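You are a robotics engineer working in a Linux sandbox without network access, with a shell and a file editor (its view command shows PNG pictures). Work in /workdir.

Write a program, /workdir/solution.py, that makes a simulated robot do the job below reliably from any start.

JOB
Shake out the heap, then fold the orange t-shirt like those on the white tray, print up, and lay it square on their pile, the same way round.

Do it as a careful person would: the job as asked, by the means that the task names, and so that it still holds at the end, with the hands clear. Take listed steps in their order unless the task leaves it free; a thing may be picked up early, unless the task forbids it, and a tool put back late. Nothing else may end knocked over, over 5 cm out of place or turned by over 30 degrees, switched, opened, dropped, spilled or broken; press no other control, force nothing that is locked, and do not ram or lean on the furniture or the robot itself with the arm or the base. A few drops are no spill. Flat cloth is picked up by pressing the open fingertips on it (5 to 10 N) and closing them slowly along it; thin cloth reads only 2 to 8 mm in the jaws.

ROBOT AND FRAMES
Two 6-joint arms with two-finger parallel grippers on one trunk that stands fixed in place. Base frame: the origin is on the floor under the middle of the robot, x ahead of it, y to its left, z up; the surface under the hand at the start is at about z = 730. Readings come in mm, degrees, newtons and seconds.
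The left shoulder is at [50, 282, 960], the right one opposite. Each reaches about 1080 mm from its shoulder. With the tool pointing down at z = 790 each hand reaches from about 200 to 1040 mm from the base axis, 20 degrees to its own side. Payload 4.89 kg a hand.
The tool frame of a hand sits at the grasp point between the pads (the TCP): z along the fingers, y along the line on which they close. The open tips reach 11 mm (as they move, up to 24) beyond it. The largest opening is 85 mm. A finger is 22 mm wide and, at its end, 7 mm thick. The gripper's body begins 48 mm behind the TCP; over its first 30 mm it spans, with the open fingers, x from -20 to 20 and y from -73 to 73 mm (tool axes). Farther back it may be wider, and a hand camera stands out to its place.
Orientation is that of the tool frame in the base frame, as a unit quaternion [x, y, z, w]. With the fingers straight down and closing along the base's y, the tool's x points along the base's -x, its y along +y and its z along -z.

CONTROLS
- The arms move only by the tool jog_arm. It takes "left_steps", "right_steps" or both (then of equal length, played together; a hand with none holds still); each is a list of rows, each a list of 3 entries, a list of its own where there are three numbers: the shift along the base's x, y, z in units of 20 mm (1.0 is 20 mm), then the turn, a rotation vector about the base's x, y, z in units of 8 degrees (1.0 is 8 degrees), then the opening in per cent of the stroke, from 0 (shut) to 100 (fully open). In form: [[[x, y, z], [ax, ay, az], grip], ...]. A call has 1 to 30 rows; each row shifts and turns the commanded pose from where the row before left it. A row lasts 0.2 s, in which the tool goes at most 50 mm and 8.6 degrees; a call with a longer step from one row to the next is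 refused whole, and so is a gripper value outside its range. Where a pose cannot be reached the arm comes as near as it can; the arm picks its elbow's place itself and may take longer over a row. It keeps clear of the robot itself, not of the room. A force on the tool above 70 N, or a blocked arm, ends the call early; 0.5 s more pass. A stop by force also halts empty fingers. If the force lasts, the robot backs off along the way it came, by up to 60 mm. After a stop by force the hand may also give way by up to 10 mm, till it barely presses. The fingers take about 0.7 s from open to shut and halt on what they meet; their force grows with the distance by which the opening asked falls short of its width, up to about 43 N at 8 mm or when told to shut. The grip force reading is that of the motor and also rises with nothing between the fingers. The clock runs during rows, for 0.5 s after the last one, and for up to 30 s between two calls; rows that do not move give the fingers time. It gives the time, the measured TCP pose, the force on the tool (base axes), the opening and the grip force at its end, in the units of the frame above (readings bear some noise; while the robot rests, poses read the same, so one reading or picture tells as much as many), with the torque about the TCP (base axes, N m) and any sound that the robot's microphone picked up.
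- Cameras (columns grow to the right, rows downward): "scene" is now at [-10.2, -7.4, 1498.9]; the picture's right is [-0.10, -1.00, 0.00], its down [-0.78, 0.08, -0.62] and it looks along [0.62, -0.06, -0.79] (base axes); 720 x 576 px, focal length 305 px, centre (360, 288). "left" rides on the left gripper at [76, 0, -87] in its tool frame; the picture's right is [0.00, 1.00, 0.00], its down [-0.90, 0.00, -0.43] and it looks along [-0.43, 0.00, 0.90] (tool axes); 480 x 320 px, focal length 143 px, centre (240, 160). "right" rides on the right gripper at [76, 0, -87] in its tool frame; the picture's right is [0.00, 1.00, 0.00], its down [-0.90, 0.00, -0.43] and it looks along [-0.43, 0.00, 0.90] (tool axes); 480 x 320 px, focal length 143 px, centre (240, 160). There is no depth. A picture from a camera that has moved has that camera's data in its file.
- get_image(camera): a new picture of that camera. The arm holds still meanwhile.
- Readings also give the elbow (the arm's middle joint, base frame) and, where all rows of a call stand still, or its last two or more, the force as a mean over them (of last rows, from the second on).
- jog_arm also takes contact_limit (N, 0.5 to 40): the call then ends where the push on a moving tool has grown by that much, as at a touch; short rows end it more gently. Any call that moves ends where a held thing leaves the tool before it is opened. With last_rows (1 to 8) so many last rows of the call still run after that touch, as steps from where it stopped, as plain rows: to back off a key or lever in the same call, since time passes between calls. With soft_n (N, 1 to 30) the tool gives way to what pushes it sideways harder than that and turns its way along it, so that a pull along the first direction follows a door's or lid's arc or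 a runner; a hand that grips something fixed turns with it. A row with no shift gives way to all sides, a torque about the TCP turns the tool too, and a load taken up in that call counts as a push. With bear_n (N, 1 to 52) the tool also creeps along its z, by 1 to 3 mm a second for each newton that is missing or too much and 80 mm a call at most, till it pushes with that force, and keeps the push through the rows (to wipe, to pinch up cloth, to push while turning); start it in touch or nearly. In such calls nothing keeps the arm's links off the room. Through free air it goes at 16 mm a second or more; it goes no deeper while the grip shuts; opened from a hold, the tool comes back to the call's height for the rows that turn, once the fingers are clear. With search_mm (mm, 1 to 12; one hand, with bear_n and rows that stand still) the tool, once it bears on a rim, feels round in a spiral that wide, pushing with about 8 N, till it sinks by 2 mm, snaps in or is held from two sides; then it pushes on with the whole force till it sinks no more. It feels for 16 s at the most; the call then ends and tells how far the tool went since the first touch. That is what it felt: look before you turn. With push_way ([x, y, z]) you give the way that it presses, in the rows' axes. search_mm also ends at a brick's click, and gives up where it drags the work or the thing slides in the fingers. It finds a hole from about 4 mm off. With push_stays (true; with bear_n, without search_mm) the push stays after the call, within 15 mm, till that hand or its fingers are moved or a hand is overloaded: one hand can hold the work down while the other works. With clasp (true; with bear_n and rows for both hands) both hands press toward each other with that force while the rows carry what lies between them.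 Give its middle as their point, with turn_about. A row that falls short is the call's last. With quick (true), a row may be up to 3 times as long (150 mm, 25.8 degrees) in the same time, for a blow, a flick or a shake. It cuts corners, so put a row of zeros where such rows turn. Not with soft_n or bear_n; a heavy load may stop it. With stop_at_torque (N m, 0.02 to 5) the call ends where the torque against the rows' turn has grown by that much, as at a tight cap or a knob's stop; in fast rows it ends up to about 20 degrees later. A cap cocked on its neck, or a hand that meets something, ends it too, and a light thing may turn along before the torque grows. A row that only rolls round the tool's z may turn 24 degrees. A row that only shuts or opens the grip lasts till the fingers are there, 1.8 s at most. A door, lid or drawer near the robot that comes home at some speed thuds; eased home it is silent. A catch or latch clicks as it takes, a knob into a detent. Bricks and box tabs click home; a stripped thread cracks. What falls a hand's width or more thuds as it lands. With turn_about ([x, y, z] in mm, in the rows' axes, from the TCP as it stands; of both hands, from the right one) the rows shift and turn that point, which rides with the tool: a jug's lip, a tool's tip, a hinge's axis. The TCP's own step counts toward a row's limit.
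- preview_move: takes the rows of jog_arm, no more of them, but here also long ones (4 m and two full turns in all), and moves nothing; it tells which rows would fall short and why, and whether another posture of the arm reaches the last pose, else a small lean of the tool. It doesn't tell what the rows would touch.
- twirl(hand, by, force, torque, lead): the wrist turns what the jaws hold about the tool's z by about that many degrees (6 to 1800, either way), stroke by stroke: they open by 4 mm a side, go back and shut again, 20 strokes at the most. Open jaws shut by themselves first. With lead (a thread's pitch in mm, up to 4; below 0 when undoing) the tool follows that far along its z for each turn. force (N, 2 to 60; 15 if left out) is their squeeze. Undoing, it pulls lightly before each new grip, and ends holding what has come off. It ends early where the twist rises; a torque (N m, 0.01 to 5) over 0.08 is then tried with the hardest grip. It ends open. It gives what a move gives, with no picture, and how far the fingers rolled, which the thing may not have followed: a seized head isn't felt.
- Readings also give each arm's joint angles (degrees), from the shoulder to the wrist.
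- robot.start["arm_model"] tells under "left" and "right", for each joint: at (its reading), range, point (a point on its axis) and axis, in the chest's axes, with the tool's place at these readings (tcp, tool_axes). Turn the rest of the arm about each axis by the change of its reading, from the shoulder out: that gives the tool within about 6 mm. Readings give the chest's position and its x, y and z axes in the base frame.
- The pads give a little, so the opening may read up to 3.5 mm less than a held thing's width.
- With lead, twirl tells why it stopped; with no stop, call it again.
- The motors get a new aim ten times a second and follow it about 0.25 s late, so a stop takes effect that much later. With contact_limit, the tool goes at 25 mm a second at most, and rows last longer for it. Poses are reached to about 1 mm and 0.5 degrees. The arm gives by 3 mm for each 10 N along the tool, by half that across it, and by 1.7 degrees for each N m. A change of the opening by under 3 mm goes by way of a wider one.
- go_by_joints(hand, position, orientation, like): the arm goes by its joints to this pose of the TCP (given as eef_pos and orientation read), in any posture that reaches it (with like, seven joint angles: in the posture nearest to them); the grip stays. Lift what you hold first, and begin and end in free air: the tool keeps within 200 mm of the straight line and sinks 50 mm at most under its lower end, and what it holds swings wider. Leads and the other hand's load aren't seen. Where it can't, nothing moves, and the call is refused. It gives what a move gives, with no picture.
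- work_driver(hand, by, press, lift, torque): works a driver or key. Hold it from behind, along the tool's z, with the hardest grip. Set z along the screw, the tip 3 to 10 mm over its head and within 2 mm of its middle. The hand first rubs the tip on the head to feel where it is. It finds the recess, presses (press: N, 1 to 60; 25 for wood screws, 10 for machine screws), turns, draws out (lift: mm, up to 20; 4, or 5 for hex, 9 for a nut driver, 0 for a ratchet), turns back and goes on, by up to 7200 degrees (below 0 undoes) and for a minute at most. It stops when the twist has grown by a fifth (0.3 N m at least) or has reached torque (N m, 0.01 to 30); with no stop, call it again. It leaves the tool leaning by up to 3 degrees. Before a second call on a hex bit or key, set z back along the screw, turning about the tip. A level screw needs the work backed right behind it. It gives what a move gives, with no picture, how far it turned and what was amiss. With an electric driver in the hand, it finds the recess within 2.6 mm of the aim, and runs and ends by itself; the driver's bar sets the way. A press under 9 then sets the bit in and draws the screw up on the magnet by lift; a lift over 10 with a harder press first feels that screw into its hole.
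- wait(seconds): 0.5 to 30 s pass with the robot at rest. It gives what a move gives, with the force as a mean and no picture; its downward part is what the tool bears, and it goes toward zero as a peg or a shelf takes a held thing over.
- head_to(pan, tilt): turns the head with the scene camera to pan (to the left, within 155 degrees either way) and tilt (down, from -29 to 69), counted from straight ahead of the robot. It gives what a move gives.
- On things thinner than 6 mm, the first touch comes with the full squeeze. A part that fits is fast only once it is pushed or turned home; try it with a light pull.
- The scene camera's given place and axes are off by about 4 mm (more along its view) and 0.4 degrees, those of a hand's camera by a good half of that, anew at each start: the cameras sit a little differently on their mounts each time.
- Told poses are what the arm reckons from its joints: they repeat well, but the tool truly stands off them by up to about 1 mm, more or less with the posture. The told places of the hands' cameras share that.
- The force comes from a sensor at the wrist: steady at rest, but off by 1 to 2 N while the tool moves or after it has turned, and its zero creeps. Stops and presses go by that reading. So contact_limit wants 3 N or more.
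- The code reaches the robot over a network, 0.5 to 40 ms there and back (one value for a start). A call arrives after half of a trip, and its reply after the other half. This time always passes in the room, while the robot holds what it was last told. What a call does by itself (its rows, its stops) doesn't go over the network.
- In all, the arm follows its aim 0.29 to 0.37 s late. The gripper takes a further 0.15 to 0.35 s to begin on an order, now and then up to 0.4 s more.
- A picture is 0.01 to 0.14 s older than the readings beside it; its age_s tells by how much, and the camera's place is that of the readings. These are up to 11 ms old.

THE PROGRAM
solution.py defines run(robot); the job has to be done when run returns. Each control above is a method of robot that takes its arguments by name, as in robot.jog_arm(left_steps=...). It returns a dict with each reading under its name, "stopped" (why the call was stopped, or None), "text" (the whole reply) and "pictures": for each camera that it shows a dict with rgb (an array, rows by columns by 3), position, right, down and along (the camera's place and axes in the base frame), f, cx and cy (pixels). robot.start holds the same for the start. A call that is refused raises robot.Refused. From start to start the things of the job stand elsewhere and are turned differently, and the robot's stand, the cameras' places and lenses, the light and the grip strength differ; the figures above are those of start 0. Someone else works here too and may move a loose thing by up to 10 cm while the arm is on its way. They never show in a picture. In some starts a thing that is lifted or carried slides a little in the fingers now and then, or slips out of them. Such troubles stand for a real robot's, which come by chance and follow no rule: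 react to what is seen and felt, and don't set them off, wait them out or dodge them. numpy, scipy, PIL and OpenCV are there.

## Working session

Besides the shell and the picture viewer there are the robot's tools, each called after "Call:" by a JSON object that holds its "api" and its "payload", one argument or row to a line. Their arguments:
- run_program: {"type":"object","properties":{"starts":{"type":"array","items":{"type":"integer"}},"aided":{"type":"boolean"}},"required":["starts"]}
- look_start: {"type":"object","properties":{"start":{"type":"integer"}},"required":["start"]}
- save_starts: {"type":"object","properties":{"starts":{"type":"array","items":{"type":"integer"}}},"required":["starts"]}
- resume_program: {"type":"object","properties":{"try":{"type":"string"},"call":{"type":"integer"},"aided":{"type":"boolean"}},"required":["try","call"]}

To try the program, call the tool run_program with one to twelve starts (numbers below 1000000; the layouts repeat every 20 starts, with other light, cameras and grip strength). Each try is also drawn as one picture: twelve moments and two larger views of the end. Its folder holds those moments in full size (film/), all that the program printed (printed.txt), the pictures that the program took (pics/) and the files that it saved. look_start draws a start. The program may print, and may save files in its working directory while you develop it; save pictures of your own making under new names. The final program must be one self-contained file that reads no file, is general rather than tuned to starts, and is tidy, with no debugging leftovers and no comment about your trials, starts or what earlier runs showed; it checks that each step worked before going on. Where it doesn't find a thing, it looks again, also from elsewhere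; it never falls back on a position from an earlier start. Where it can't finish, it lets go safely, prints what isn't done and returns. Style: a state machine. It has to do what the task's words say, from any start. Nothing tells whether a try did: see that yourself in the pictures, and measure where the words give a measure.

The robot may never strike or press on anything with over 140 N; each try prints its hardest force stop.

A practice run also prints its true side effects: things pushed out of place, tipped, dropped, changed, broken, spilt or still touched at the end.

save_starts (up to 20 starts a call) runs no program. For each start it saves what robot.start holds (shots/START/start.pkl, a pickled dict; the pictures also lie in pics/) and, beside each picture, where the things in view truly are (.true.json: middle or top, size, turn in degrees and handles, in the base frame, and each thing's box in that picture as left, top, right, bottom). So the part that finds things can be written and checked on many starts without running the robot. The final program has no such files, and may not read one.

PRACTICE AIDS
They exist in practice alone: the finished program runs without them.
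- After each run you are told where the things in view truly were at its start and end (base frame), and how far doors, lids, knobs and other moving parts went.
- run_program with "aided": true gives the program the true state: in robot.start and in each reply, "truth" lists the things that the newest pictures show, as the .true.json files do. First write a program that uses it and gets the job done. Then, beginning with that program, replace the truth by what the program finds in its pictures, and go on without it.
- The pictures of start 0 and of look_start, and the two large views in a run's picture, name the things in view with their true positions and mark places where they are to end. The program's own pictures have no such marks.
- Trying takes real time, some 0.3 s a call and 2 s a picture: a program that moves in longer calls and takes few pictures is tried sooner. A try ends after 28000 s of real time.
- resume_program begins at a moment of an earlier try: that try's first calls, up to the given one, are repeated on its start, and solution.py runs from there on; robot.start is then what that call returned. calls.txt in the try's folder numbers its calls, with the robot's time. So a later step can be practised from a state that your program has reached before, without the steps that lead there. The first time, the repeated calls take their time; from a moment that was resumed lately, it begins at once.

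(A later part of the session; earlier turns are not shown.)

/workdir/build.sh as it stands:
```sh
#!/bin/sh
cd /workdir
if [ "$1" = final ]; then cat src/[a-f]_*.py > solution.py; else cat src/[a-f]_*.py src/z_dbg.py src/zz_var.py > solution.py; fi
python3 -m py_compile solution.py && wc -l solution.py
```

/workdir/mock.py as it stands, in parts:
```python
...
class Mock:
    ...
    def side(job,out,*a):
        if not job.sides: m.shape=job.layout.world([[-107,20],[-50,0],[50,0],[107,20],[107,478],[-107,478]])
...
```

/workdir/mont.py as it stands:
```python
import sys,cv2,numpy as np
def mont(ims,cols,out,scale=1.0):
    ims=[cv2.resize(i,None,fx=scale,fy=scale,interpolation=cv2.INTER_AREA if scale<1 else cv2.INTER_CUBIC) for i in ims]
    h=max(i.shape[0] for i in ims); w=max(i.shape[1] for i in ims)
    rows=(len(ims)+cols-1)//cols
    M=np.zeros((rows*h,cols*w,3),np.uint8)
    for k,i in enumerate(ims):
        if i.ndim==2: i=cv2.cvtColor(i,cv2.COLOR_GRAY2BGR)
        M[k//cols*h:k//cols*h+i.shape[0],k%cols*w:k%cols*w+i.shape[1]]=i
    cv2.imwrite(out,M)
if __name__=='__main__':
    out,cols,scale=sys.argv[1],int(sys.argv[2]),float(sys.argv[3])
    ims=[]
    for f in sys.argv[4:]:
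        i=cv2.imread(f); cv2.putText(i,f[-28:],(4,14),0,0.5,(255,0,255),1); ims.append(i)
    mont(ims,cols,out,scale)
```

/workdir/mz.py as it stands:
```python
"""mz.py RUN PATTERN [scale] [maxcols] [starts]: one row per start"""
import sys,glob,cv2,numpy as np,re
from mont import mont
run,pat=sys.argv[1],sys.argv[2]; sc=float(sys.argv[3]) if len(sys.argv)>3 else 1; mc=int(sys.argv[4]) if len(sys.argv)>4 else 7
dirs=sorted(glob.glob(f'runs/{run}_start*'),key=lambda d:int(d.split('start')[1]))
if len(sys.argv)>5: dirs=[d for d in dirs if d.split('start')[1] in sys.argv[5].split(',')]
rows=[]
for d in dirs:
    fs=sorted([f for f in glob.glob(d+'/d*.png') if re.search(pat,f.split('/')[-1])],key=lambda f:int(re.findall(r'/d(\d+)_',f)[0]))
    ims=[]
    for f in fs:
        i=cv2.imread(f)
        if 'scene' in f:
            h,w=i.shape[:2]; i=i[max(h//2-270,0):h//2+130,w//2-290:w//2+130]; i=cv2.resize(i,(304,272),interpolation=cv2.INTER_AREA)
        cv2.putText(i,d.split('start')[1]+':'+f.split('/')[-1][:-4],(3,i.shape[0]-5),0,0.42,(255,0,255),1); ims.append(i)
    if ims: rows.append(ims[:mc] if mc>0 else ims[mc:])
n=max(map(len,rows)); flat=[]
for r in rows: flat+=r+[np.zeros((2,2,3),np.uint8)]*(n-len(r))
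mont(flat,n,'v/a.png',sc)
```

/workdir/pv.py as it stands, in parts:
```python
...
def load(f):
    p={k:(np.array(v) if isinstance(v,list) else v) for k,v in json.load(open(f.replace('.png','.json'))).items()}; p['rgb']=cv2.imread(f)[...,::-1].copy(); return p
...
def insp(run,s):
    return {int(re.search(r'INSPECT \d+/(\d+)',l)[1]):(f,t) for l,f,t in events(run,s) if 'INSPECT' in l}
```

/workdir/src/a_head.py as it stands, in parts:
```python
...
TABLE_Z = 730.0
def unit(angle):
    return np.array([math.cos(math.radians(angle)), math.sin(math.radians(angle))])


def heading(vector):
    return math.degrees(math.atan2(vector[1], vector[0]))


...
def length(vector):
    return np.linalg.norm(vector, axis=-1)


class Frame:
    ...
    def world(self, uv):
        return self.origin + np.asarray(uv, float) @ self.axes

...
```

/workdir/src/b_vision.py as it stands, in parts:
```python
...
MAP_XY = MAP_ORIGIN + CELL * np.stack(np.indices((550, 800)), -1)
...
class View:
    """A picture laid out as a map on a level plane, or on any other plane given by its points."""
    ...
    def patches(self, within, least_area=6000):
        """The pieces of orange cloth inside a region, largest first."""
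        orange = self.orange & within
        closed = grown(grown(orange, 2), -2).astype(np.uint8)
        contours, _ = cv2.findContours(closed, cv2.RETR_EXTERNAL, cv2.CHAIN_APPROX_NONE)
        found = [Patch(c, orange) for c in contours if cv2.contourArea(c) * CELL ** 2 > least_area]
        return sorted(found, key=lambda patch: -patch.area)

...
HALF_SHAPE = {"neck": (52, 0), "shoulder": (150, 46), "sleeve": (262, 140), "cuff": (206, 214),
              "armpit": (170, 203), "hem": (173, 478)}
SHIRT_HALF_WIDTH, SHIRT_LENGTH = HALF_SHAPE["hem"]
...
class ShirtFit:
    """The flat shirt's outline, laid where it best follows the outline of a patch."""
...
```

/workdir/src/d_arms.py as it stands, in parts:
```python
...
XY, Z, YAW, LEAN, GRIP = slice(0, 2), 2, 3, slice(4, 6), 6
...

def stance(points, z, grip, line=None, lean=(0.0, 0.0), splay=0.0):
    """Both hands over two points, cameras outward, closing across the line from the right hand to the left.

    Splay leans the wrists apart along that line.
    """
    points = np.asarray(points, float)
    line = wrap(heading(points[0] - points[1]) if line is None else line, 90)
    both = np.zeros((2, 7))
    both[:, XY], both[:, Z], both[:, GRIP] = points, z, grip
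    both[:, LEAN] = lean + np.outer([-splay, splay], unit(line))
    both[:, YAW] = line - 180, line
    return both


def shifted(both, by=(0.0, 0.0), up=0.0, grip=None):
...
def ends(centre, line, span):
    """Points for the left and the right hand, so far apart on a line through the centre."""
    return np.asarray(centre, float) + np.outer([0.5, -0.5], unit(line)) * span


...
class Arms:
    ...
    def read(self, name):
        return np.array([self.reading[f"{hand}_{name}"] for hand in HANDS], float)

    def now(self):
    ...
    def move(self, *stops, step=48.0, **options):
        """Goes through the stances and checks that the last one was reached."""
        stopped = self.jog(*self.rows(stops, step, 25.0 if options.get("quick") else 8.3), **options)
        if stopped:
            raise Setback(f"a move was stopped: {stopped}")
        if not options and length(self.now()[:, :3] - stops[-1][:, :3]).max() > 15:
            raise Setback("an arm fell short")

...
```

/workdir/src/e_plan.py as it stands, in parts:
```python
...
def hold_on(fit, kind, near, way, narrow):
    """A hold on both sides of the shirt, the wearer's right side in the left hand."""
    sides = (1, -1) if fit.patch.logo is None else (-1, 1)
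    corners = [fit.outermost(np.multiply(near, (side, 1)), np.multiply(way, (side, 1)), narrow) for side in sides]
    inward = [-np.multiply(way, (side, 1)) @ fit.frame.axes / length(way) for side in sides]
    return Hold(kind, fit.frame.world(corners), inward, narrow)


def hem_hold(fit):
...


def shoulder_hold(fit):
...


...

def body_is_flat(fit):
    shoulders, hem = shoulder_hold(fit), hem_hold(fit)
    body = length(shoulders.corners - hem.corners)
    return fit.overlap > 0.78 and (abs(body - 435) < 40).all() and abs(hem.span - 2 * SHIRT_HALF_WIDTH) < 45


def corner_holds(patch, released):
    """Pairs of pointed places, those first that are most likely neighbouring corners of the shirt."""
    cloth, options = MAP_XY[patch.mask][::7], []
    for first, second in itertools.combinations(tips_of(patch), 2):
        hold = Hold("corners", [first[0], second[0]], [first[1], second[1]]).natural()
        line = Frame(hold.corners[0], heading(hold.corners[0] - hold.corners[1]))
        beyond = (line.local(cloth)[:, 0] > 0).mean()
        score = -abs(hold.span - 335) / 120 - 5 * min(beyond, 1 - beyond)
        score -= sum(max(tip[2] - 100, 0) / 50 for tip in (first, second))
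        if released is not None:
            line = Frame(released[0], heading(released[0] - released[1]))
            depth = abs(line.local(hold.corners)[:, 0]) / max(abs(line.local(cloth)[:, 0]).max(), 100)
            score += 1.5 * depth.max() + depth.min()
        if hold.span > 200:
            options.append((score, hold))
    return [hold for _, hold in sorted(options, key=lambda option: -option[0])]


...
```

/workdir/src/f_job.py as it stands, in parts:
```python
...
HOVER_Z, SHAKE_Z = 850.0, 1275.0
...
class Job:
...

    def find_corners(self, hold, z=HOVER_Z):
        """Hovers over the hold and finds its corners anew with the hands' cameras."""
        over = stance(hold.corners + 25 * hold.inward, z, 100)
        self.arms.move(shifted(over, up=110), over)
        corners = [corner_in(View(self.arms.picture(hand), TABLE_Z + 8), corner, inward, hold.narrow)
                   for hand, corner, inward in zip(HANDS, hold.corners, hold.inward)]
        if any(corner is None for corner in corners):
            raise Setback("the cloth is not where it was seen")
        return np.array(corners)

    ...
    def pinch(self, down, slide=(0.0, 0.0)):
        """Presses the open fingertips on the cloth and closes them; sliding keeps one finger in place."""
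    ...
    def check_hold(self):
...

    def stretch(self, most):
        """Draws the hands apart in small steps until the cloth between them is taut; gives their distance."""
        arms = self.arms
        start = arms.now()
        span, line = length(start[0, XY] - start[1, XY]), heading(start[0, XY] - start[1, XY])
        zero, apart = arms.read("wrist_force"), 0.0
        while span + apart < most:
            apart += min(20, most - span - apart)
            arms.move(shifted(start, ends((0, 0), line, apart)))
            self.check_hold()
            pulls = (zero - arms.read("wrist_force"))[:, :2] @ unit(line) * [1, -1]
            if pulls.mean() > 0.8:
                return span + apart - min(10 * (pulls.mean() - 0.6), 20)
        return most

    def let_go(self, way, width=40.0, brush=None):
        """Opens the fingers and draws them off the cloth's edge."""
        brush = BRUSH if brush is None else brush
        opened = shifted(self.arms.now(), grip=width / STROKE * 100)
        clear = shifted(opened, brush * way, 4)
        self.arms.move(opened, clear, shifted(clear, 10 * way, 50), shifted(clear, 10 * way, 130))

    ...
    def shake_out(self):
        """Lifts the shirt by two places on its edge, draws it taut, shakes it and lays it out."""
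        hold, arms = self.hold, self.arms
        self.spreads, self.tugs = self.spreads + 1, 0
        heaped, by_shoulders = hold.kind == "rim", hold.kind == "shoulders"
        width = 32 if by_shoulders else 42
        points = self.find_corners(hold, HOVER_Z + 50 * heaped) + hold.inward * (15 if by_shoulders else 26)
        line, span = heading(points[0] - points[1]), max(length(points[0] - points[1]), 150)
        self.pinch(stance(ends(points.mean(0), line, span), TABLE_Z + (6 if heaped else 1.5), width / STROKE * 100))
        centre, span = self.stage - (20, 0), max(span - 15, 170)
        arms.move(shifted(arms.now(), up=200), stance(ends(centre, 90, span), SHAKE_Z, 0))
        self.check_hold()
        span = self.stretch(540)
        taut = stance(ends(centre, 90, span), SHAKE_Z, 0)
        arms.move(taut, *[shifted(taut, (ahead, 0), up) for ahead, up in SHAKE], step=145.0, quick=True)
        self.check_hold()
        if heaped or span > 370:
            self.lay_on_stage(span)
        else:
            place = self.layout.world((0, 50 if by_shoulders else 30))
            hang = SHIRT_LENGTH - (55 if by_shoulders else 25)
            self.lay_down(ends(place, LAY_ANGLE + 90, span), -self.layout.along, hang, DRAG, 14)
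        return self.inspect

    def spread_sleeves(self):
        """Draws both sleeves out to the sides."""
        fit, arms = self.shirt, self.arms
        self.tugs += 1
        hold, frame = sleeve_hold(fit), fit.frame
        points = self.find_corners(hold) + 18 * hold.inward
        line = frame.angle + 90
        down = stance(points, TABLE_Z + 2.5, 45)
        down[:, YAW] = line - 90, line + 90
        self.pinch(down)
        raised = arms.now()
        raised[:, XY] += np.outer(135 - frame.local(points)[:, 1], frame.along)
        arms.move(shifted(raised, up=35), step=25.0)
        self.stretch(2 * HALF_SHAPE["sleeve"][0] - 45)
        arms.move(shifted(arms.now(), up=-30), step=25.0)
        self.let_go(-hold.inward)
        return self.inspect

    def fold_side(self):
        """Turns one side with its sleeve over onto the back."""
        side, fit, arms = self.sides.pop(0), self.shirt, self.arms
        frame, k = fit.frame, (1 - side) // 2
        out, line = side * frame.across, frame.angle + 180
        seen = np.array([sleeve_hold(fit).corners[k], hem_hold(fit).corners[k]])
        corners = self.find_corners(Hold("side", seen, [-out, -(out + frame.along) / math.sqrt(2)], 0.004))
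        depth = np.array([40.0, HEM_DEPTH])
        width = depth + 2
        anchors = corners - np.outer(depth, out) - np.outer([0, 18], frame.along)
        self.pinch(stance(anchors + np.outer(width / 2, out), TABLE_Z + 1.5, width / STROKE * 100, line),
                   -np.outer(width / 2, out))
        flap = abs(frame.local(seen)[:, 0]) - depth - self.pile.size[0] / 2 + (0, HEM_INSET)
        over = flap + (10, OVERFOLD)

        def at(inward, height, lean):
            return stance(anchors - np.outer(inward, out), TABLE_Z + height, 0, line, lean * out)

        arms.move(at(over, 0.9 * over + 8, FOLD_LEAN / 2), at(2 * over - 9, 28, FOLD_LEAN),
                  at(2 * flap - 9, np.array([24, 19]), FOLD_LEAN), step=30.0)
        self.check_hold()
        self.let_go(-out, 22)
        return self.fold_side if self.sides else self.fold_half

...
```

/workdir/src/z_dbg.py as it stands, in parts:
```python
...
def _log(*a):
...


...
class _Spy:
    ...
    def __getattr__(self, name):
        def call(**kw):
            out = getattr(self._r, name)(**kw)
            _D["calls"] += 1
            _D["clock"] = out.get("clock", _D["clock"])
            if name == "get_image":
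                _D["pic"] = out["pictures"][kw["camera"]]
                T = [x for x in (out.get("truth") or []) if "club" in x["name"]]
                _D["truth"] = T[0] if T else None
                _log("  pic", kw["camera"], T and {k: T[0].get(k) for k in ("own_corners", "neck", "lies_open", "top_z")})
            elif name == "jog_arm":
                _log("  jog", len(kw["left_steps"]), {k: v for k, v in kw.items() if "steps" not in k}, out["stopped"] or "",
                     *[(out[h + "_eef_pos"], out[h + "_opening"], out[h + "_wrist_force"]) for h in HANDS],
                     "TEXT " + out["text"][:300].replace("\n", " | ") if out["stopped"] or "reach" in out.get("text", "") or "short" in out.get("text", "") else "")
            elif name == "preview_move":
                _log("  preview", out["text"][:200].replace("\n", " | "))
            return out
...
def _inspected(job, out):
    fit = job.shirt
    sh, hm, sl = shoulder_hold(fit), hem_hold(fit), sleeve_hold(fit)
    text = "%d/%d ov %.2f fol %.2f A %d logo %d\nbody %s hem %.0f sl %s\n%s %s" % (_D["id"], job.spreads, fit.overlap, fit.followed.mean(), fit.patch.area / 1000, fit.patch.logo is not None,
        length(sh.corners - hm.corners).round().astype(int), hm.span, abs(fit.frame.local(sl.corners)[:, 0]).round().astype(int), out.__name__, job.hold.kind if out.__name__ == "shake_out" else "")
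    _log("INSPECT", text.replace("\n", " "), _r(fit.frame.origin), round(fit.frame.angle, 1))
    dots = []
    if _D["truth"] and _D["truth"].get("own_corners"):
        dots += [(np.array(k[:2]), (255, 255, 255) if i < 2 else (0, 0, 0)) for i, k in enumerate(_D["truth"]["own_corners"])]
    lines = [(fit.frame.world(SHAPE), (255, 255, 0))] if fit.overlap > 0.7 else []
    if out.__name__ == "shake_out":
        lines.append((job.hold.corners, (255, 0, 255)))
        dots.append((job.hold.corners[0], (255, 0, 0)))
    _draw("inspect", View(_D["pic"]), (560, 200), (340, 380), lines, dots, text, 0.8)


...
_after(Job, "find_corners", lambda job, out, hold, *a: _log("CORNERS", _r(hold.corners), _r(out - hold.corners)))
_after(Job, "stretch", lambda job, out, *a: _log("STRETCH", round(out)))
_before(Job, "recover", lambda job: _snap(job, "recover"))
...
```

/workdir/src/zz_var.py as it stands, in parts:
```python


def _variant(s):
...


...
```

```bash
cd /workdir; python3 - <<'E'
p='src/f_job.py'; s=open(p).read()
old=s[s.index('    def stretch('):s.index('    def let_go(')]
new='''    def stretch(self, goal):
        """Parts the hands toward two points in small steps; gives the points where the cloth comes taut."""
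        arms = self.arms
        start, zero = arms.now(), arms.read("wrist_force")
        shift, line = goal - start[:, XY], unit(heading(goal[0] - goal[1]))
        count = math.ceil(length(shift).sum() / 20)
        for done in range(1, count + 1):
            arms.move(shifted(start, shift * done / count))
            self.check_hold()
            pull = np.mean((zero - arms.read("wrist_force"))[:, :2] @ line * [1, -1])
            if pull > 0.8:
                return start[:, XY] + shift * (done - min((pull - 0.6) / 2, 1)) / count
        return goal

'''
s=s.replace(old,new)
s=s.replace("        span = self.stretch(540)\n","        span = length(np.subtract(*self.stretch(ends(centre, 90, 540))))\n")
old=s[s.index('        points = self.find_corners(hold) + 18'):s.index('    def fold_side(')]
new='''        points = self.find_corners(hold, turn=90) + 18 * hold.inward
        self.pinch(stance(points, TABLE_Z + 2.5, 45, turn=90))
        arms.move(shifted(arms.now(), up=35), step=25.0)
        points = self.stretch(frame.world(np.subtract(HALF_SHAPE["sleeve"], (20, 2)) * [[1, 1], [-1, 1]]))
        arms.move(stance(points, TABLE_Z + 14, 0, turn=90), step=25.0)
        self.let_go(-hold.inward)
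        return self.inspect

'''
s=s.replace(old,new)
s=s.replace("def find_corners(self, hold, z=HOVER_Z):","def find_corners(self, hold, z=HOVER_Z, turn=0.0):").replace("over = stance(hold.corners + 25 * hold.inward, z, 100)","over = stance(hold.corners + 25 * hold.inward, z, 100, turn=turn)")
open(p,'w').write(s)
p='src/d_arms.py'; s=open(p).read()
s=s.replace("lean=(0.0, 0.0), splay=0.0):","lean=(0.0, 0.0), splay=0.0, turn=0.0):").replace("both[:, YAW] = line - 180, line\n","both[:, YAW] = line - 180 + turn, line + turn\n").replace("Splay leans the wrists apart along that line.","Splay leans the wrists apart along that line; turn turns both hands about the upright.")
open(p,'w').write(s)
p='src/e_plan.py'; s=open(p).read()
old=s[s.index('def body_is_flat'):s.index('def corner_holds(')]
new='''def body_lengths(fit):
    """By how many mm the body is longer than a flat one, on each side."""
    tops = hold_on(fit, "shoulders", (125, 34), (0, -1), 0.06).corners
    return (hem_hold(fit).corners - tops) @ fit.frame.along - (SHIRT_LENGTH - 33)


def body_is_flat(fit):
    square = abs(hem_hold(fit).span - 2 * SHIRT_HALF_WIDTH) < 45
    return fit.overlap > 0.78 and square and (abs(body_lengths(fit)) < 40).all()


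'''
s=s.replace(old,new)
s=s.replace('''        shoulders, hem = shoulder_hold(fit), hem_hold(fit)
        body = length(shoulders.corners - hem.corners)
        if (abs(body - 435) < 50).all():
            holds.append(shoulders)
''','''        hem = hem_hold(fit)
        if (abs(body_lengths(fit)) < 50).all():
            holds.append(shoulder_hold(fit))
''')
open(p,'w').write(s)
p='src/z_dbg.py'; s=open(p).read()
s=s.replace("length(sh.corners - hm.corners).round()","body_lengths(fit).round()").replace('_log("STRETCH", round(out))','_log("STRETCH", round(length(out[0] - out[1])))')
open(p,'w').write(s)
E
./build.sh && python3 mock.py 2 5 7 2>&1 | cut -c1-220 | grep -v "CORNERS\|preview"; python3 - <<'E'
from pv import *
for s in (0,1,2,6,8,9,10,11):
    for k,(f,t) in insp('006',s).items():
        if k<2: continue
        v=View(load(f)); ps=[p for p in v.patches(MAP_XY[...,1]>-150) if p.area>100000]
        if not ps: continue
        fit=ShirtFit(ps[0]); print(s,k,round(fit.overlap,2),body_lengths(fit).round(),round(hem_hold(fit).span),body_is_flat(fit),t and t['lies_open'])
E
```

```text
1052 solution.py
END 2 209.6000000000001
01:19:37 t=0.0 #0 VARIANT 2 175.0 15.0 35.0 15.0 -1
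01:19:37 t=7.3 #6 PILE [517.6, -319.6] 156.0 [215.1, 246.0] 796.1 out 2
01:19:37 t=7.3 #6 LAYOUT [528.3, 414.6] [520.0, 200.0]
01:19:38 t=13.1 #11 INSPECT 2/0 ov 0.17 fol 0.18 A 30 logo 0 body [-264 -343] hem 16 sl [253  20] shake_out rim [715.5, -179.5] 60.3
01:19:38 t=33.6 #28 STRETCH 325
01:19:39 t=46.0 #35 INSPECT 2/1 ov 0.72 fol 0.50 A 129 logo 0 body [ -51 -103] hem 351 sl [167 181] shake_out corners [536.6, -90.5] 87.1
01:19:39 t=60.2 #45 STRETCH 327
01:19:40 t=75.7 #53 INSPECT 2/2 ov 0.99 fol 1.00 A 175 logo 0 body [3 4] hem 343 sl [264 262] shake_out hem [697.1, -43.1] 110.1
01:19:40 t=90.2 #62 STRETCH 326
01:19:41 t=105.7 #69 INSPECT 2/3 ov 0.96 fol 0.86 A 169 logo 0 body [1 2] hem 352 sl [225 226] spread_sleeves  [530.9, 414.8] 289.8
01:19:42 t=119.9 #81 STRETCH 484
01:19:42 t=126.4 #85 INSPECT 2/3 ov 0.99 fol 1.00 A 175 logo 0 body [1 1] hem 352 sl [264 263] fold_side  [530.6, 415.3] 289.8
01:19:43 t=143.5 #97 FOLDED 2 size [342.9, 469.7] out 37 fill 0.92 [611.8, 187.3] 289.82012015228065
01:19:43 t=160.2 #109 FOLDED 2 size [214.4, 475.4] out 2 fill 0.98 [610.0, 190.9] 289.82012015228065
01:19:44 t=181.0 #121 PILE [517.4, -319.6] 156.2 [215.7, 244.9] 796.5 out 1
01:19:44 t=183.9 #123 FOLDED 2 size [209.9, 234.1] out 1 fill 0.98 [651.1, 76.8] 469.82012015228065
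01:19:45 t=209.6 #136 END

END 5 209.60000000000008
01:19:45 t=0.0 #0 VARIANT 5 175.0 55.0 24.0 7.0 -1
01:19:45 t=7.3 #6 PILE [376.9, -357.3] 170.0 [215.6, 248.2] 795.0 out 2
01:19:45 t=7.3 #6 LAYOUT [448.3, 414.6] [520.0, 200.0]
01:19:46 t=13.1 #11 INSPECT 5/0 ov 0.19 fol 0.20 A 33 logo 0 body [-250 -292] hem 8 sl [241   2] shake_out rim [458.3, 95.1] 288.2
01:19:46 t=32.7 #27 STRETCH 326
01:19:47 t=45.1 #34 INSPECT 5/1 ov 0.72 fol 0.50 A 130 logo 0 body [ -47 -102] hem 351 sl [168 181] shake_out corners [537.9, -89.7] 87.1
01:19:47 t=59.3 #44 STRETCH 327
01:19:48 t=75.2 #52 INSPECT 5/2 ov 0.98 fol 1.00 A 176 logo 1 body [5 3] hem 348 sl [261 263] shake_out shoulders [617.7, -43.6] 110.0
01:19:49 t=88.9 #61 STRETCH 328
01:19:49 t=104.4 #68 INSPECT 5/3 ov 0.96 fol 0.86 A 169 logo 0 body [4 4] hem 347 sl [227 228] spread_sleeves  [451.5, 414.8] 289.8
01:19:50 t=118.6 #80 STRETCH 484
01:19:50 t=125.1 #84 INSPECT 5/3 ov 0.99 fol 1.00 A 175 logo 0 body [5 2] hem 346 sl [261 263] fold_side  [450.2, 415.1] 290.0
01:19:51 t=142.0 #96 FOLDED 5 size [343.5, 467.6] out 38 fill 0.92 [531.3, 187.5] 290.013559489287
01:19:51 t=158.9 #108 FOLDED 5 size [214.1, 475.7] out 1 fill 0.98 [530.4, 191.1] 290.013559489287
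01:19:52 t=179.7 #120 PILE [376.5, -356.5] 170.1 [216.0, 246.8] 795.6 out 1
01:19:52 t=182.6 #122 FOLDED 5 size [210.7, 234.4] out 1 fill 0.97 [571.5, 76.9] 470.013559489287
01:19:53 t=209.6 #136 END

END 7 212.0000000000001
01:19:53 t=0.0 #0 VARIANT 7 140.0 15.0 24.0 15.0 -1
01:19:53 t=7.3 #6 PILE [490.4, -388.6] -159.9 [216.1, 245.8] 795.9 out 1
01:19:53 t=7.3 #6 LAYOUT [528.3, 414.6] [520.0, 150.0]
01:19:53 t=13.5 #11 INSPECT 7/0 ov 0.20 fol 0.21 A 35 logo 0 body [-280 -265] hem 4 sl [  6 240] shake_out rim [855.8, -112.2] 215.0
01:19:54 t=32.6 #26 STRETCH 327
01:19:55 t=44.8 #33 INSPECT 7/1 ov 0.72 fol 0.50 A 128 logo 0 body [ -50 -104] hem 351 sl [168 181] shake_out corners [540.2, -141.8] 87.6
01:19:55 t=58.8 #43 STRETCH 327
01:19:56 t=74.3 #51 INSPECT 7/2 ov 0.99 fol 1.00 A 175 logo 1 body [5 0] hem 343 sl [261 261] shake_out shoulders [695.9, -44.7] 109.8
01:19:56 t=90.9 #63 STRETCH 327
01:19:57 t=106.2 #70 INSPECT 7/3 ov 0.96 fol 0.86 A 169 logo 0 body [4 1] hem 347 sl [225 227] spread_sleeves  [531.3, 415.0] 289.8
01:19:57 t=120.4 #82 STRETCH 484
01:19:58 t=126.9 #86 INSPECT 7/3 ov 0.99 fol 1.00 A 175 logo 0 body [6 2] hem 347 sl [264 260] fold_side  [526.7, 415.1] 290.6
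01:19:58 t=144.0 #98 FOLDED 7 size [344.5, 467.9] out 36 fill 0.93 [611.3, 187.8] 290.0699995284267
01:19:59 t=160.7 #110 FOLDED 7 size [213.2, 474.9] out 2 fill 0.97 [610.0, 191.1] 290.0699995284267
01:20:00 t=181.7 #122 PILE [490.3, -389.2] -159.9 [215.7, 245.9] 795.5 out 1
01:20:00 t=184.6 #124 FOLDED 7 size [210.7, 233.1] out 1 fill 0.98 [651.4, 76.5] 470.0699995284267
01:20:01 t=212.0 #138 END

0 2 0.75 [-41. -65.] 236 False 0.73
0 3 0.83 [-60. -64.] 320 False 0.81
0 4 0.8 [-46. -29.] 328 False 0.76
0 5 0.78 [-55. -35.] 337 False 0.75
0 6 0.78 [-56. -35.] 337 False 0.75
1 2 0.54 [-141. -171.] 331 False 0.59
1 3 0.9 [-32. -32.] 343 True 0.85
2 3 0.82 [-35. -48.] 296 False 0.79
2 4 0.88 [-54. -30.] 287 False 0.9
2 5 0.9 [-28. -18.] 310 True 0.89
2 6 0.86 [-44. -52.] 337 False 0.85
6 2 0.91 [ 2. -3.] 314 True 0.89
6 3 0.88 [ -3. -17.] 338 True 0.86
6 4 0.87 [-18. -22.] 338 True 0.84
6 5 0.88 [-23. -38.] 345 True 0.85
6 6 0.84 [-46. -44.] 350 False 0.82
8 2 0.86 [-41. -15.] 316 False 0.84
8 3 0.86 [-40. -15.] 316 False 0.84
8 4 0.86 [-40. -19.] 318 False 0.84
8 5 0.86 [-37. -19.] 315 True 0.84
8 6 0.86 [-37. -18.] 315 True 0.84
8 7 0.86 [-41. -19.] 318 False 0.84
10 2 0.91 [-24. -15.] 318 True 0.88
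10 3 0.88 [-34. -26.] 307 True 0.85
10 4 0.84 [-64.  -6.] 246 False 0.85
10 5 0.78 [-44. -46.] 313 False 0.8
10 6 0.82 [-13. -36.] 338 True 0.79
11 2 0.53 [-147. -188.] 338 False 0.59
11 3 0.92 [-16. -11.] 319 True 0.91
11 4 0.93 [-11. -16.] 325 True 0.92
11 5 0.93 [ -6. -11.] 323 True 0.93
11 6 0.91 [-25. -22.] 350 True 0.9
```

```bash
cd /workdir; cat >> src/zz_var.py <<'E'
_flat = body_is_flat
body_is_flat = lambda fit: fit.overlap > 0.76 and (abs(body_lengths(fit)) < 65).all()
E
./build.sh && python3 mock.py 3 2>&1 | tail -3
```

```text
1054 solution.py
01:20:21 t=188.0 #128 FOLDED 3 size [210.8, 233.5] out 1 fill 0.98 [571.0, 76.3] 469.8993214195674
01:20:22 t=213.7 #141 END
```

Call:
{"api": "run_program", "payload": {
  "starts": [0,1,2,3,4,5,6,7,8,9,10,11],
  "aided": true
}}

```text
start 0: the program ran to its end; ended at 193 s after 107 calls; force stops 0; side effects: none; picture: runs/008_start0/film.png
truly, at the start (base frame, mm): orange club t-shirt middle [556.0, 0.0, 765.0], its own corners (two of the hem, then the upper outer ends) [[637.0, -5.0, 732.0], [561.0, -23.0, 731.0], [539.0, 98.0, 731.0], [617.0, -73.0, 733.0]], the middle of its top edge [465.0, 53.0, 731.0], 17% lying open; folded orange t-shirt middle [419.0, -359.0, 786.0], turned -120.0 degrees; folded orange t-shirt middle [418.0, -362.0, 765.0], turned -118.0 degrees; folded orange t-shirt middle [426.0, -360.0, 744.0], turned -121.0 degrees; white shirt tray middle [422.0, -364.0, 735.0], turned -120.0 degrees; gray shirt tote middle [783.0, -435.0, 772.0], turned 97.0 degrees
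truly, at the end (base frame, mm): orange club t-shirt middle [537.0, 203.0, 737.0], its own corners (two of the hem, then the upper outer ends) [[766.0, 34.0, 732.0], [491.0, -70.0, 732.0], [318.0, 215.0, 734.0], [657.0, 353.0, 738.0]], the middle of its top edge [453.0, 377.0, 732.0], 82% lying open
inspect: an arm fell short

start 1: the program ran to its end; ended at 163 s after 91 calls; force stops 0; side effects: none; picture: runs/008_start1/film.png
truly, at the start (base frame, mm): orange club t-shirt middle [556.0, 0.0, 765.0], its own corners (two of the hem, then the upper outer ends) [[637.0, -5.0, 732.0], [561.0, -23.0, 731.0], [539.0, 98.0, 731.0], [617.0, -73.0, 733.0]], the middle of its top edge [465.0, 53.0, 731.0], 17% lying open; gray shirt tote middle [794.0, -455.0, 772.0], turned 70.0 degrees; folded orange t-shirt middle [359.0, -380.0, 786.0], turned -89.0 degrees; folded orange t-shirt middle [365.0, -385.0, 765.0], turned -88.0 degrees; folded orange t-shirt middle [367.0, -381.0, 744.0], turned -91.0 degrees
truly, at the end (base frame, mm): orange club t-shirt middle [531.0, 186.0, 737.0], its own corners (two of the hem, then the upper outer ends) [[577.0, 453.0, 748.0], [316.0, 340.0, 752.0], [400.0, 14.0, 731.0], [764.0, 174.0, 737.0]], the middle of its top edge [593.0, -21.0, 733.0], 86% lying open; folded orange t-shirt middle [359.0, -380.0, 786.0], turned -89.0 degrees; folded orange t-shirt middle [365.0, -385.0, 765.0], turned -88.0 degrees; folded orange t-shirt middle [367.0, -381.0, 744.0], turned -91.0 degrees; white shirt tray middle [364.0, -383.0, 735.0], turned -90.0 degrees

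start 2: the program ran to its end; ended at 167 s after 89 calls; force stops 0; side effects: none; picture: runs/008_start2/film.png
truly, at the start (base frame, mm): orange club t-shirt middle [656.0, 0.0, 765.0], its own corners (two of the hem, then the upper outer ends) [[737.0, -5.0, 732.0], [661.0, -23.0, 731.0], [639.0, 98.0, 731.0], [717.0, -73.0, 733.0]], the middle of its top edge [565.0, 53.0, 731.0], 17% lying open; folded orange t-shirt middle [517.0, -320.0, 786.0], turned -114.0 degrees; folded orange t-shirt middle [516.0, -327.0, 765.0], turned -112.0 degrees; folded orange t-shirt middle [524.0, -322.0, 744.0], turned -115.0 degrees; white shirt tray middle [520.0, -325.0, 735.0], turned -114.0 degrees
truly, at the end (base frame, mm): orange club t-shirt middle [484.0, 215.0, 737.0], its own corners (two of the hem, then the upper outer ends) [[429.0, -55.0, 732.0], [527.0, 128.0, 746.0], [403.0, 431.0, 758.0], [689.0, 96.0, 734.0]], the middle of its top edge [616.0, 365.0, 734.0], 68% lying open; folded orange t-shirt middle [517.0, -320.0, 786.0], turned -114.0 degrees; folded orange t-shirt middle [516.0, -327.0, 765.0], turned -112.0 degrees; folded orange t-shirt middle [524.0, -322.0, 744.0], turned -115.0 degrees; white shirt tray middle [520.0, -325.0, 735.0], turned -114.0 degrees

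start 3: the program ran to its end; ended at 165 s after 95 calls; force stops 0; side effects: none; picture: runs/008_start3/film.png
truly, at the start (base frame, mm): orange club t-shirt middle [556.0, -50.0, 765.0], its own corners (two of the hem, then the upper outer ends) [[637.0, -55.0, 732.0], [561.0, -73.0, 731.0], [539.0, 48.0, 731.0], [617.0, -123.0, 733.0]], the middle of its top edge [465.0, 3.0, 731.0], 17% lying open; folded orange t-shirt middle [404.0, -320.0, 786.0], turned -75.0 degrees; folded orange t-shirt middle [410.0, -321.0, 765.0], turned -73.0 degrees; folded orange t-shirt middle [414.0, -313.0, 744.0], turned -76.0 degrees; gray shirt tote middle [831.0, -478.0, 772.0], turned 96.0 degrees; white shirt tray middle [409.0, -322.0, 735.0], turned -75.0 degrees
truly, at the end (base frame, mm): orange club t-shirt middle [511.0, 208.0, 735.0], its own corners (two of the hem, then the upper outer ends) [[792.0, 206.0, 736.0], [617.0, 468.0, 732.0], [276.0, 326.0, 740.0], [584.0, -64.0, 744.0]], the middle of its top edge [342.0, 80.0, 732.0], 93% lying open; leaflet middle [814.0, 850.0, 1053.0], turned -90.0 degrees
shake_out: an arm fell short
shake_out: an arm fell short
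recover: an arm fell short
recover: an arm fell short
recover: an arm fell short
recover: an arm fell short
recover: an arm fell short
recover: an arm fell short

start 4: the program ran to its end; ended at 154 s after 90 calls; force stops 0; side effects: none; picture: runs/008_start4/film.png
truly, at the start (base frame, mm): orange club t-shirt middle [574.0, 20.0, 765.0], its own corners (two of the hem, then the upper outer ends) [[493.0, 25.0, 732.0], [569.0, 43.0, 731.0], [591.0, -78.0, 731.0], [513.0, 93.0, 733.0]], the middle of its top edge [665.0, -33.0, 731.0], 17% lying open; folded orange t-shirt middle [421.0, -310.0, 786.0], turned -71.0 degrees; folded orange t-shirt middle [427.0, -314.0, 765.0], turned -70.0 degrees; folded orange t-shirt middle [431.0, -304.0, 744.0], turned -73.0 degrees; white shirt tray middle [426.0, -311.0, 735.0], turned -71.0 degrees; gray shirt tote middle [820.0, -487.0, 772.0], turned 91.0 degrees
truly, at the end (base frame, mm): orange club t-shirt middle [495.0, 226.0, 738.0], its own corners (two of the hem, then the upper outer ends) [[728.0, 86.0, 732.0], [457.0, -36.0, 732.0], [248.0, 188.0, 743.0], [682.0, 418.0, 736.0]], the middle of its top edge [434.0, 358.0, 747.0], 79% lying open; folded orange t-shirt middle [421.0, -310.0, 786.0], turned -71.0 degrees; folded orange t-shirt middle [427.0, -314.0, 765.0], turned -70.0 degrees; folded orange t-shirt middle [431.0, -304.0, 744.0], turned -73.0 degrees; white shirt tray middle [426.0, -311.0, 735.0], turned -71.0 degrees

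start 5: the program ran to its end; ended at 155 s after 89 calls; force stops 0; side effects: none; picture: runs/008_start5/film.png
truly, at the start (base frame, mm): orange club t-shirt middle [574.0, 20.0, 765.0], its own corners (two of the hem, then the upper outer ends) [[493.0, 25.0, 732.0], [569.0, 43.0, 731.0], [591.0, -78.0, 731.0], [513.0, 93.0, 733.0]], the middle of its top edge [665.0, -33.0, 731.0], 17% lying open; folded orange t-shirt middle [376.0, -357.0, 786.0], turned -100.0 degrees; folded orange t-shirt middle [377.0, -371.0, 765.0], turned -99.0 degrees; folded orange t-shirt middle [384.0, -367.0, 744.0], turned -102.0 degrees; white shirt tray middle [380.0, -361.0, 735.0], turned -100.0 degrees
truly, at the end (base frame, mm): orange club t-shirt middle [518.0, 185.0, 736.0], its own corners (two of the hem, then the upper outer ends) [[606.0, 448.0, 752.0], [300.0, 332.0, 740.0], [362.0, 29.0, 731.0], [760.0, 168.0, 731.0]], the middle of its top edge [584.0, -18.0, 736.0], 87% lying open; folded orange t-shirt middle [376.0, -357.0, 786.0], turned -100.0 degrees; folded orange t-shirt middle [377.0, -371.0, 765.0], turned -99.0 degrees; folded orange t-shirt middle [384.0, -367.0, 744.0], turned -102.0 degrees; white shirt tray middle [380.0, -361.0, 735.0], turned -100.0 degrees

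start 6: the program ran to its end; ended at 245 s after 139 calls; force stops 0; side effects: none; picture: runs/008_start6/film.png
truly, at the start (base frame, mm): orange club t-shirt middle [574.0, 20.0, 765.0], its own corners (two of the hem, then the upper outer ends) [[493.0, 25.0, 732.0], [569.0, 43.0, 731.0], [591.0, -78.0, 731.0], [513.0, 93.0, 733.0]], the middle of its top edge [665.0, -33.0, 731.0], 17% lying open; folded orange t-shirt middle [378.0, -304.0, 786.0], turned -82.0 degrees; folded orange t-shirt middle [385.0, -305.0, 765.0], turned -81.0 degrees; folded orange t-shirt middle [390.0, -299.0, 744.0], turned -84.0 degrees; white shirt tray middle [383.0, -307.0, 735.0], turned -83.0 degrees; gray shirt tote middle [806.0, -444.0, 772.0], turned 84.0 degrees
truly, at the end (base frame, mm): orange club t-shirt middle [396.0, -308.0, 810.0], its own corners (two of the hem, then the upper outer ends) [[518.0, -240.0, 804.0], [536.0, -339.0, 791.0], [373.0, -323.0, 807.0], [389.0, -237.0, 814.0]], the middle of its top edge [499.0, -298.0, 817.0], 27% lying open; folded orange t-shirt middle [377.0, -304.0, 786.0], turned -82.0 degrees; folded orange t-shirt middle [384.0, -305.0, 765.0], turned -81.0 degrees; folded orange t-shirt middle [389.0, -299.0, 744.0], turned -84.0 degrees; white shirt tray middle [382.0, -307.0, 735.0], turned -82.0 degrees

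start 7: the program ran to its end; ended at 178 s after 102 calls; force stops 0; side effects: none; picture: runs/008_start7/film.png
truly, at the start (base frame, mm): orange club t-shirt middle [674.0, -80.0, 765.0], its own corners (two of the hem, then the upper outer ends) [[593.0, -75.0, 732.0], [669.0, -57.0, 731.0], [691.0, -178.0, 731.0], [613.0, -7.0, 733.0]], the middle of its top edge [765.0, -133.0, 731.0], 17% lying open; folded orange t-shirt middle [490.0, -389.0, 786.0], turned -70.0 degrees; folded orange t-shirt middle [496.0, -394.0, 765.0], turned -69.0 degrees; folded orange t-shirt middle [500.0, -384.0, 744.0], turned -71.0 degrees; white shirt tray middle [495.0, -390.0, 735.0], turned -70.0 degrees; gray shirt tote middle [883.0, -555.0, 772.0], turned 76.0 degrees
truly, at the end (base frame, mm): orange club t-shirt middle [601.0, 187.0, 736.0], its own corners (two of the hem, then the upper outer ends) [[655.0, 447.0, 739.0], [413.0, 347.0, 750.0], [443.0, 42.0, 731.0], [869.0, 148.0, 738.0]], the middle of its top edge [652.0, -16.0, 732.0], 84% lying open; folded orange t-shirt middle [490.0, -389.0, 786.0], turned -70.0 degrees; folded orange t-shirt middle [496.0, -394.0, 765.0], turned -69.0 degrees; folded orange t-shirt middle [500.0, -384.0, 744.0], turned -71.0 degrees; white shirt tray middle [495.0, -390.0, 735.0], turned -70.0 degrees

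start 8: the program ran to its end; ended at 281 s after 156 calls; force stops 0; side effects: none; picture: runs/008_start8/film.png
truly, at the start (base frame, mm): orange club t-shirt middle [556.0, 0.0, 765.0], its own corners (two of the hem, then the upper outer ends) [[637.0, -4.0, 732.0], [561.0, -23.0, 731.0], [539.0, 98.0, 731.0], [617.0, -73.0, 733.0]], the middle of its top edge [465.0, 53.0, 731.0], 17% lying open; gray shirt tote middle [793.0, -467.0, 772.0], turned 76.0 degrees; folded orange t-shirt middle [386.0, -367.0, 786.0], turned -73.0 degrees; folded orange t-shirt middle [392.0, -369.0, 765.0], turned -72.0 degrees; folded orange t-shirt middle [396.0, -359.0, 744.0], turned -75.0 degrees; white shirt tray middle [391.0, -368.0, 735.0], turned -73.0 degrees
truly, at the end (base frame, mm): orange club t-shirt middle [443.0, 163.0, 752.0], its own corners (two of the hem, then the upper outer ends) [[325.0, 275.0, 734.0], [326.0, 151.0, 732.0], [437.0, 124.0, 767.0], [430.0, 141.0, 762.0]], the middle of its top edge [379.0, 103.0, 732.0], 24% lying open
shake_out: an arm fell short
recover: an arm fell short
recover: an arm fell short
spread_sleeves: an arm fell short
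stack: an arm fell short

start 9: the program ran to its end; ended at 277 s after 166 calls; force stops 0; side effects: club shirt is still touched; picture: runs/008_start9/film.png
truly, at the start (base frame, mm): orange club t-shirt middle [574.0, 20.0, 765.0], its own corners (two of the hem, then the upper outer ends) [[493.0, 25.0, 732.0], [569.0, 43.0, 731.0], [591.0, -78.0, 731.0], [513.0, 93.0, 733.0]], the middle of its top edge [665.0, -33.0, 731.0], 17% lying open; folded orange t-shirt middle [372.0, -366.0, 786.0], turned -84.0 degrees; folded orange t-shirt middle [378.0, -367.0, 765.0], turned -82.0 degrees; folded orange t-shirt middle [384.0, -362.0, 744.0], turned -85.0 degrees; white shirt tray middle [377.0, -369.0, 735.0], turned -84.0 degrees; gray shirt tote middle [822.0, -393.0, 772.0], turned 98.0 degrees
truly, at the end (base frame, mm): orange club t-shirt middle [383.0, -371.0, 809.0], its own corners (two of the hem, then the upper outer ends) [[497.0, -294.0, 795.0], [511.0, -400.0, 794.0], [353.0, -410.0, 823.0], [338.0, -299.0, 810.0]], the middle of its top edge [465.0, -354.0, 804.0], 26% lying open; folded orange t-shirt middle [368.0, -367.0, 786.0], turned -84.0 degrees; folded orange t-shirt middle [375.0, -367.0, 765.0], turned -83.0 degrees; folded orange t-shirt middle [380.0, -362.0, 744.0], turned -85.0 degrees; white shirt tray middle [373.0, -369.0, 735.0], turned -84.0 degrees
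stack: a move was stopped: stopped in row 3 (left hand): the arm was blocked (arm near the other arm); the commanded pose is now the measured one
recover: an arm fell short
recover: an arm fell short
recover: an arm fell short
recover: an arm fell short
recover: an arm fell short
recover: an arm fell short
recover: an arm fell short

start 10: the program ran to its end; ended at 184 s after 118 calls; force stops 0; side effects: none; picture: runs/008_start10/film.png
truly, at the start (base frame, mm): orange club t-shirt middle [574.0, 20.0, 765.0], its own corners (two of the hem, then the upper outer ends) [[493.0, 25.0, 732.0], [569.0, 43.0, 731.0], [591.0, -78.0, 731.0], [513.0, 93.0, 733.0]], the middle of its top edge [665.0, -33.0, 731.0], 17% lying open; folded orange t-shirt middle [398.0, -358.0, 786.0], turned -107.0 degrees; folded orange t-shirt middle [399.0, -371.0, 765.0], turned -105.0 degrees; folded orange t-shirt middle [406.0, -364.0, 744.0], turned -108.0 degrees; white shirt tray middle [402.0, -362.0, 735.0], turned -107.0 degrees
truly, at the end (base frame, mm): orange club t-shirt middle [534.0, 230.0, 736.0], its own corners (two of the hem, then the upper outer ends) [[748.0, 40.0, 732.0], [436.0, -42.0, 732.0], [273.0, 254.0, 738.0], [755.0, 372.0, 747.0]], the middle of its top edge [499.0, 402.0, 732.0], 87% lying open
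spread_sleeves: an arm fell short
recover: an arm fell short
recover: an arm fell short
recover: an arm fell short
recover: an arm fell short
recover: an arm fell short
recover: an arm fell short
recover: an arm fell short

start 11: the program ran to its end; ended at 133 s after 88 calls; force stops 0; side effects: none; picture: runs/008_start11/film.png
truly, at the start (base frame, mm): orange club t-shirt middle [556.0, 0.0, 765.0], its own corners (two of the hem, then the upper outer ends) [[637.0, -5.0, 732.0], [561.0, -23.0, 731.0], [539.0, 98.0, 731.0], [617.0, -73.0, 733.0]], the middle of its top edge [465.0, 53.0, 731.0], 17% lying open; folded orange t-shirt middle [416.0, -327.0, 786.0], turned -110.0 degrees; folded orange t-shirt middle [416.0, -337.0, 765.0], turned -109.0 degrees; folded orange t-shirt middle [423.0, -331.0, 744.0], turned -112.0 degrees; white shirt tray middle [420.0, -332.0, 735.0], turned -111.0 degrees
truly, at the end (base frame, mm): orange club t-shirt middle [523.0, 221.0, 736.0], its own corners (two of the hem, then the upper outer ends) [[646.0, 460.0, 736.0], [753.0, 214.0, 744.0], [618.0, -36.0, 737.0], [271.0, 345.0, 746.0]], the middle of its top edge [374.0, 92.0, 732.0], 83% lying open
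shake_out: an arm fell short
recover: an arm fell short
recover: an arm fell short
recover: an arm fell short
recover: an arm fell short
recover: an arm fell short
recover: an arm fell short
recover: an arm fell short
```

```bash
cd /workdir; python3 mz.py 008 inspect 0.9 7 0,1,2,3,4,5; cp v/a.png v/b.png; python3 mz.py 008 inspect 0.9 7 6,7,8,9,10,11
```

```text
(no output)
```

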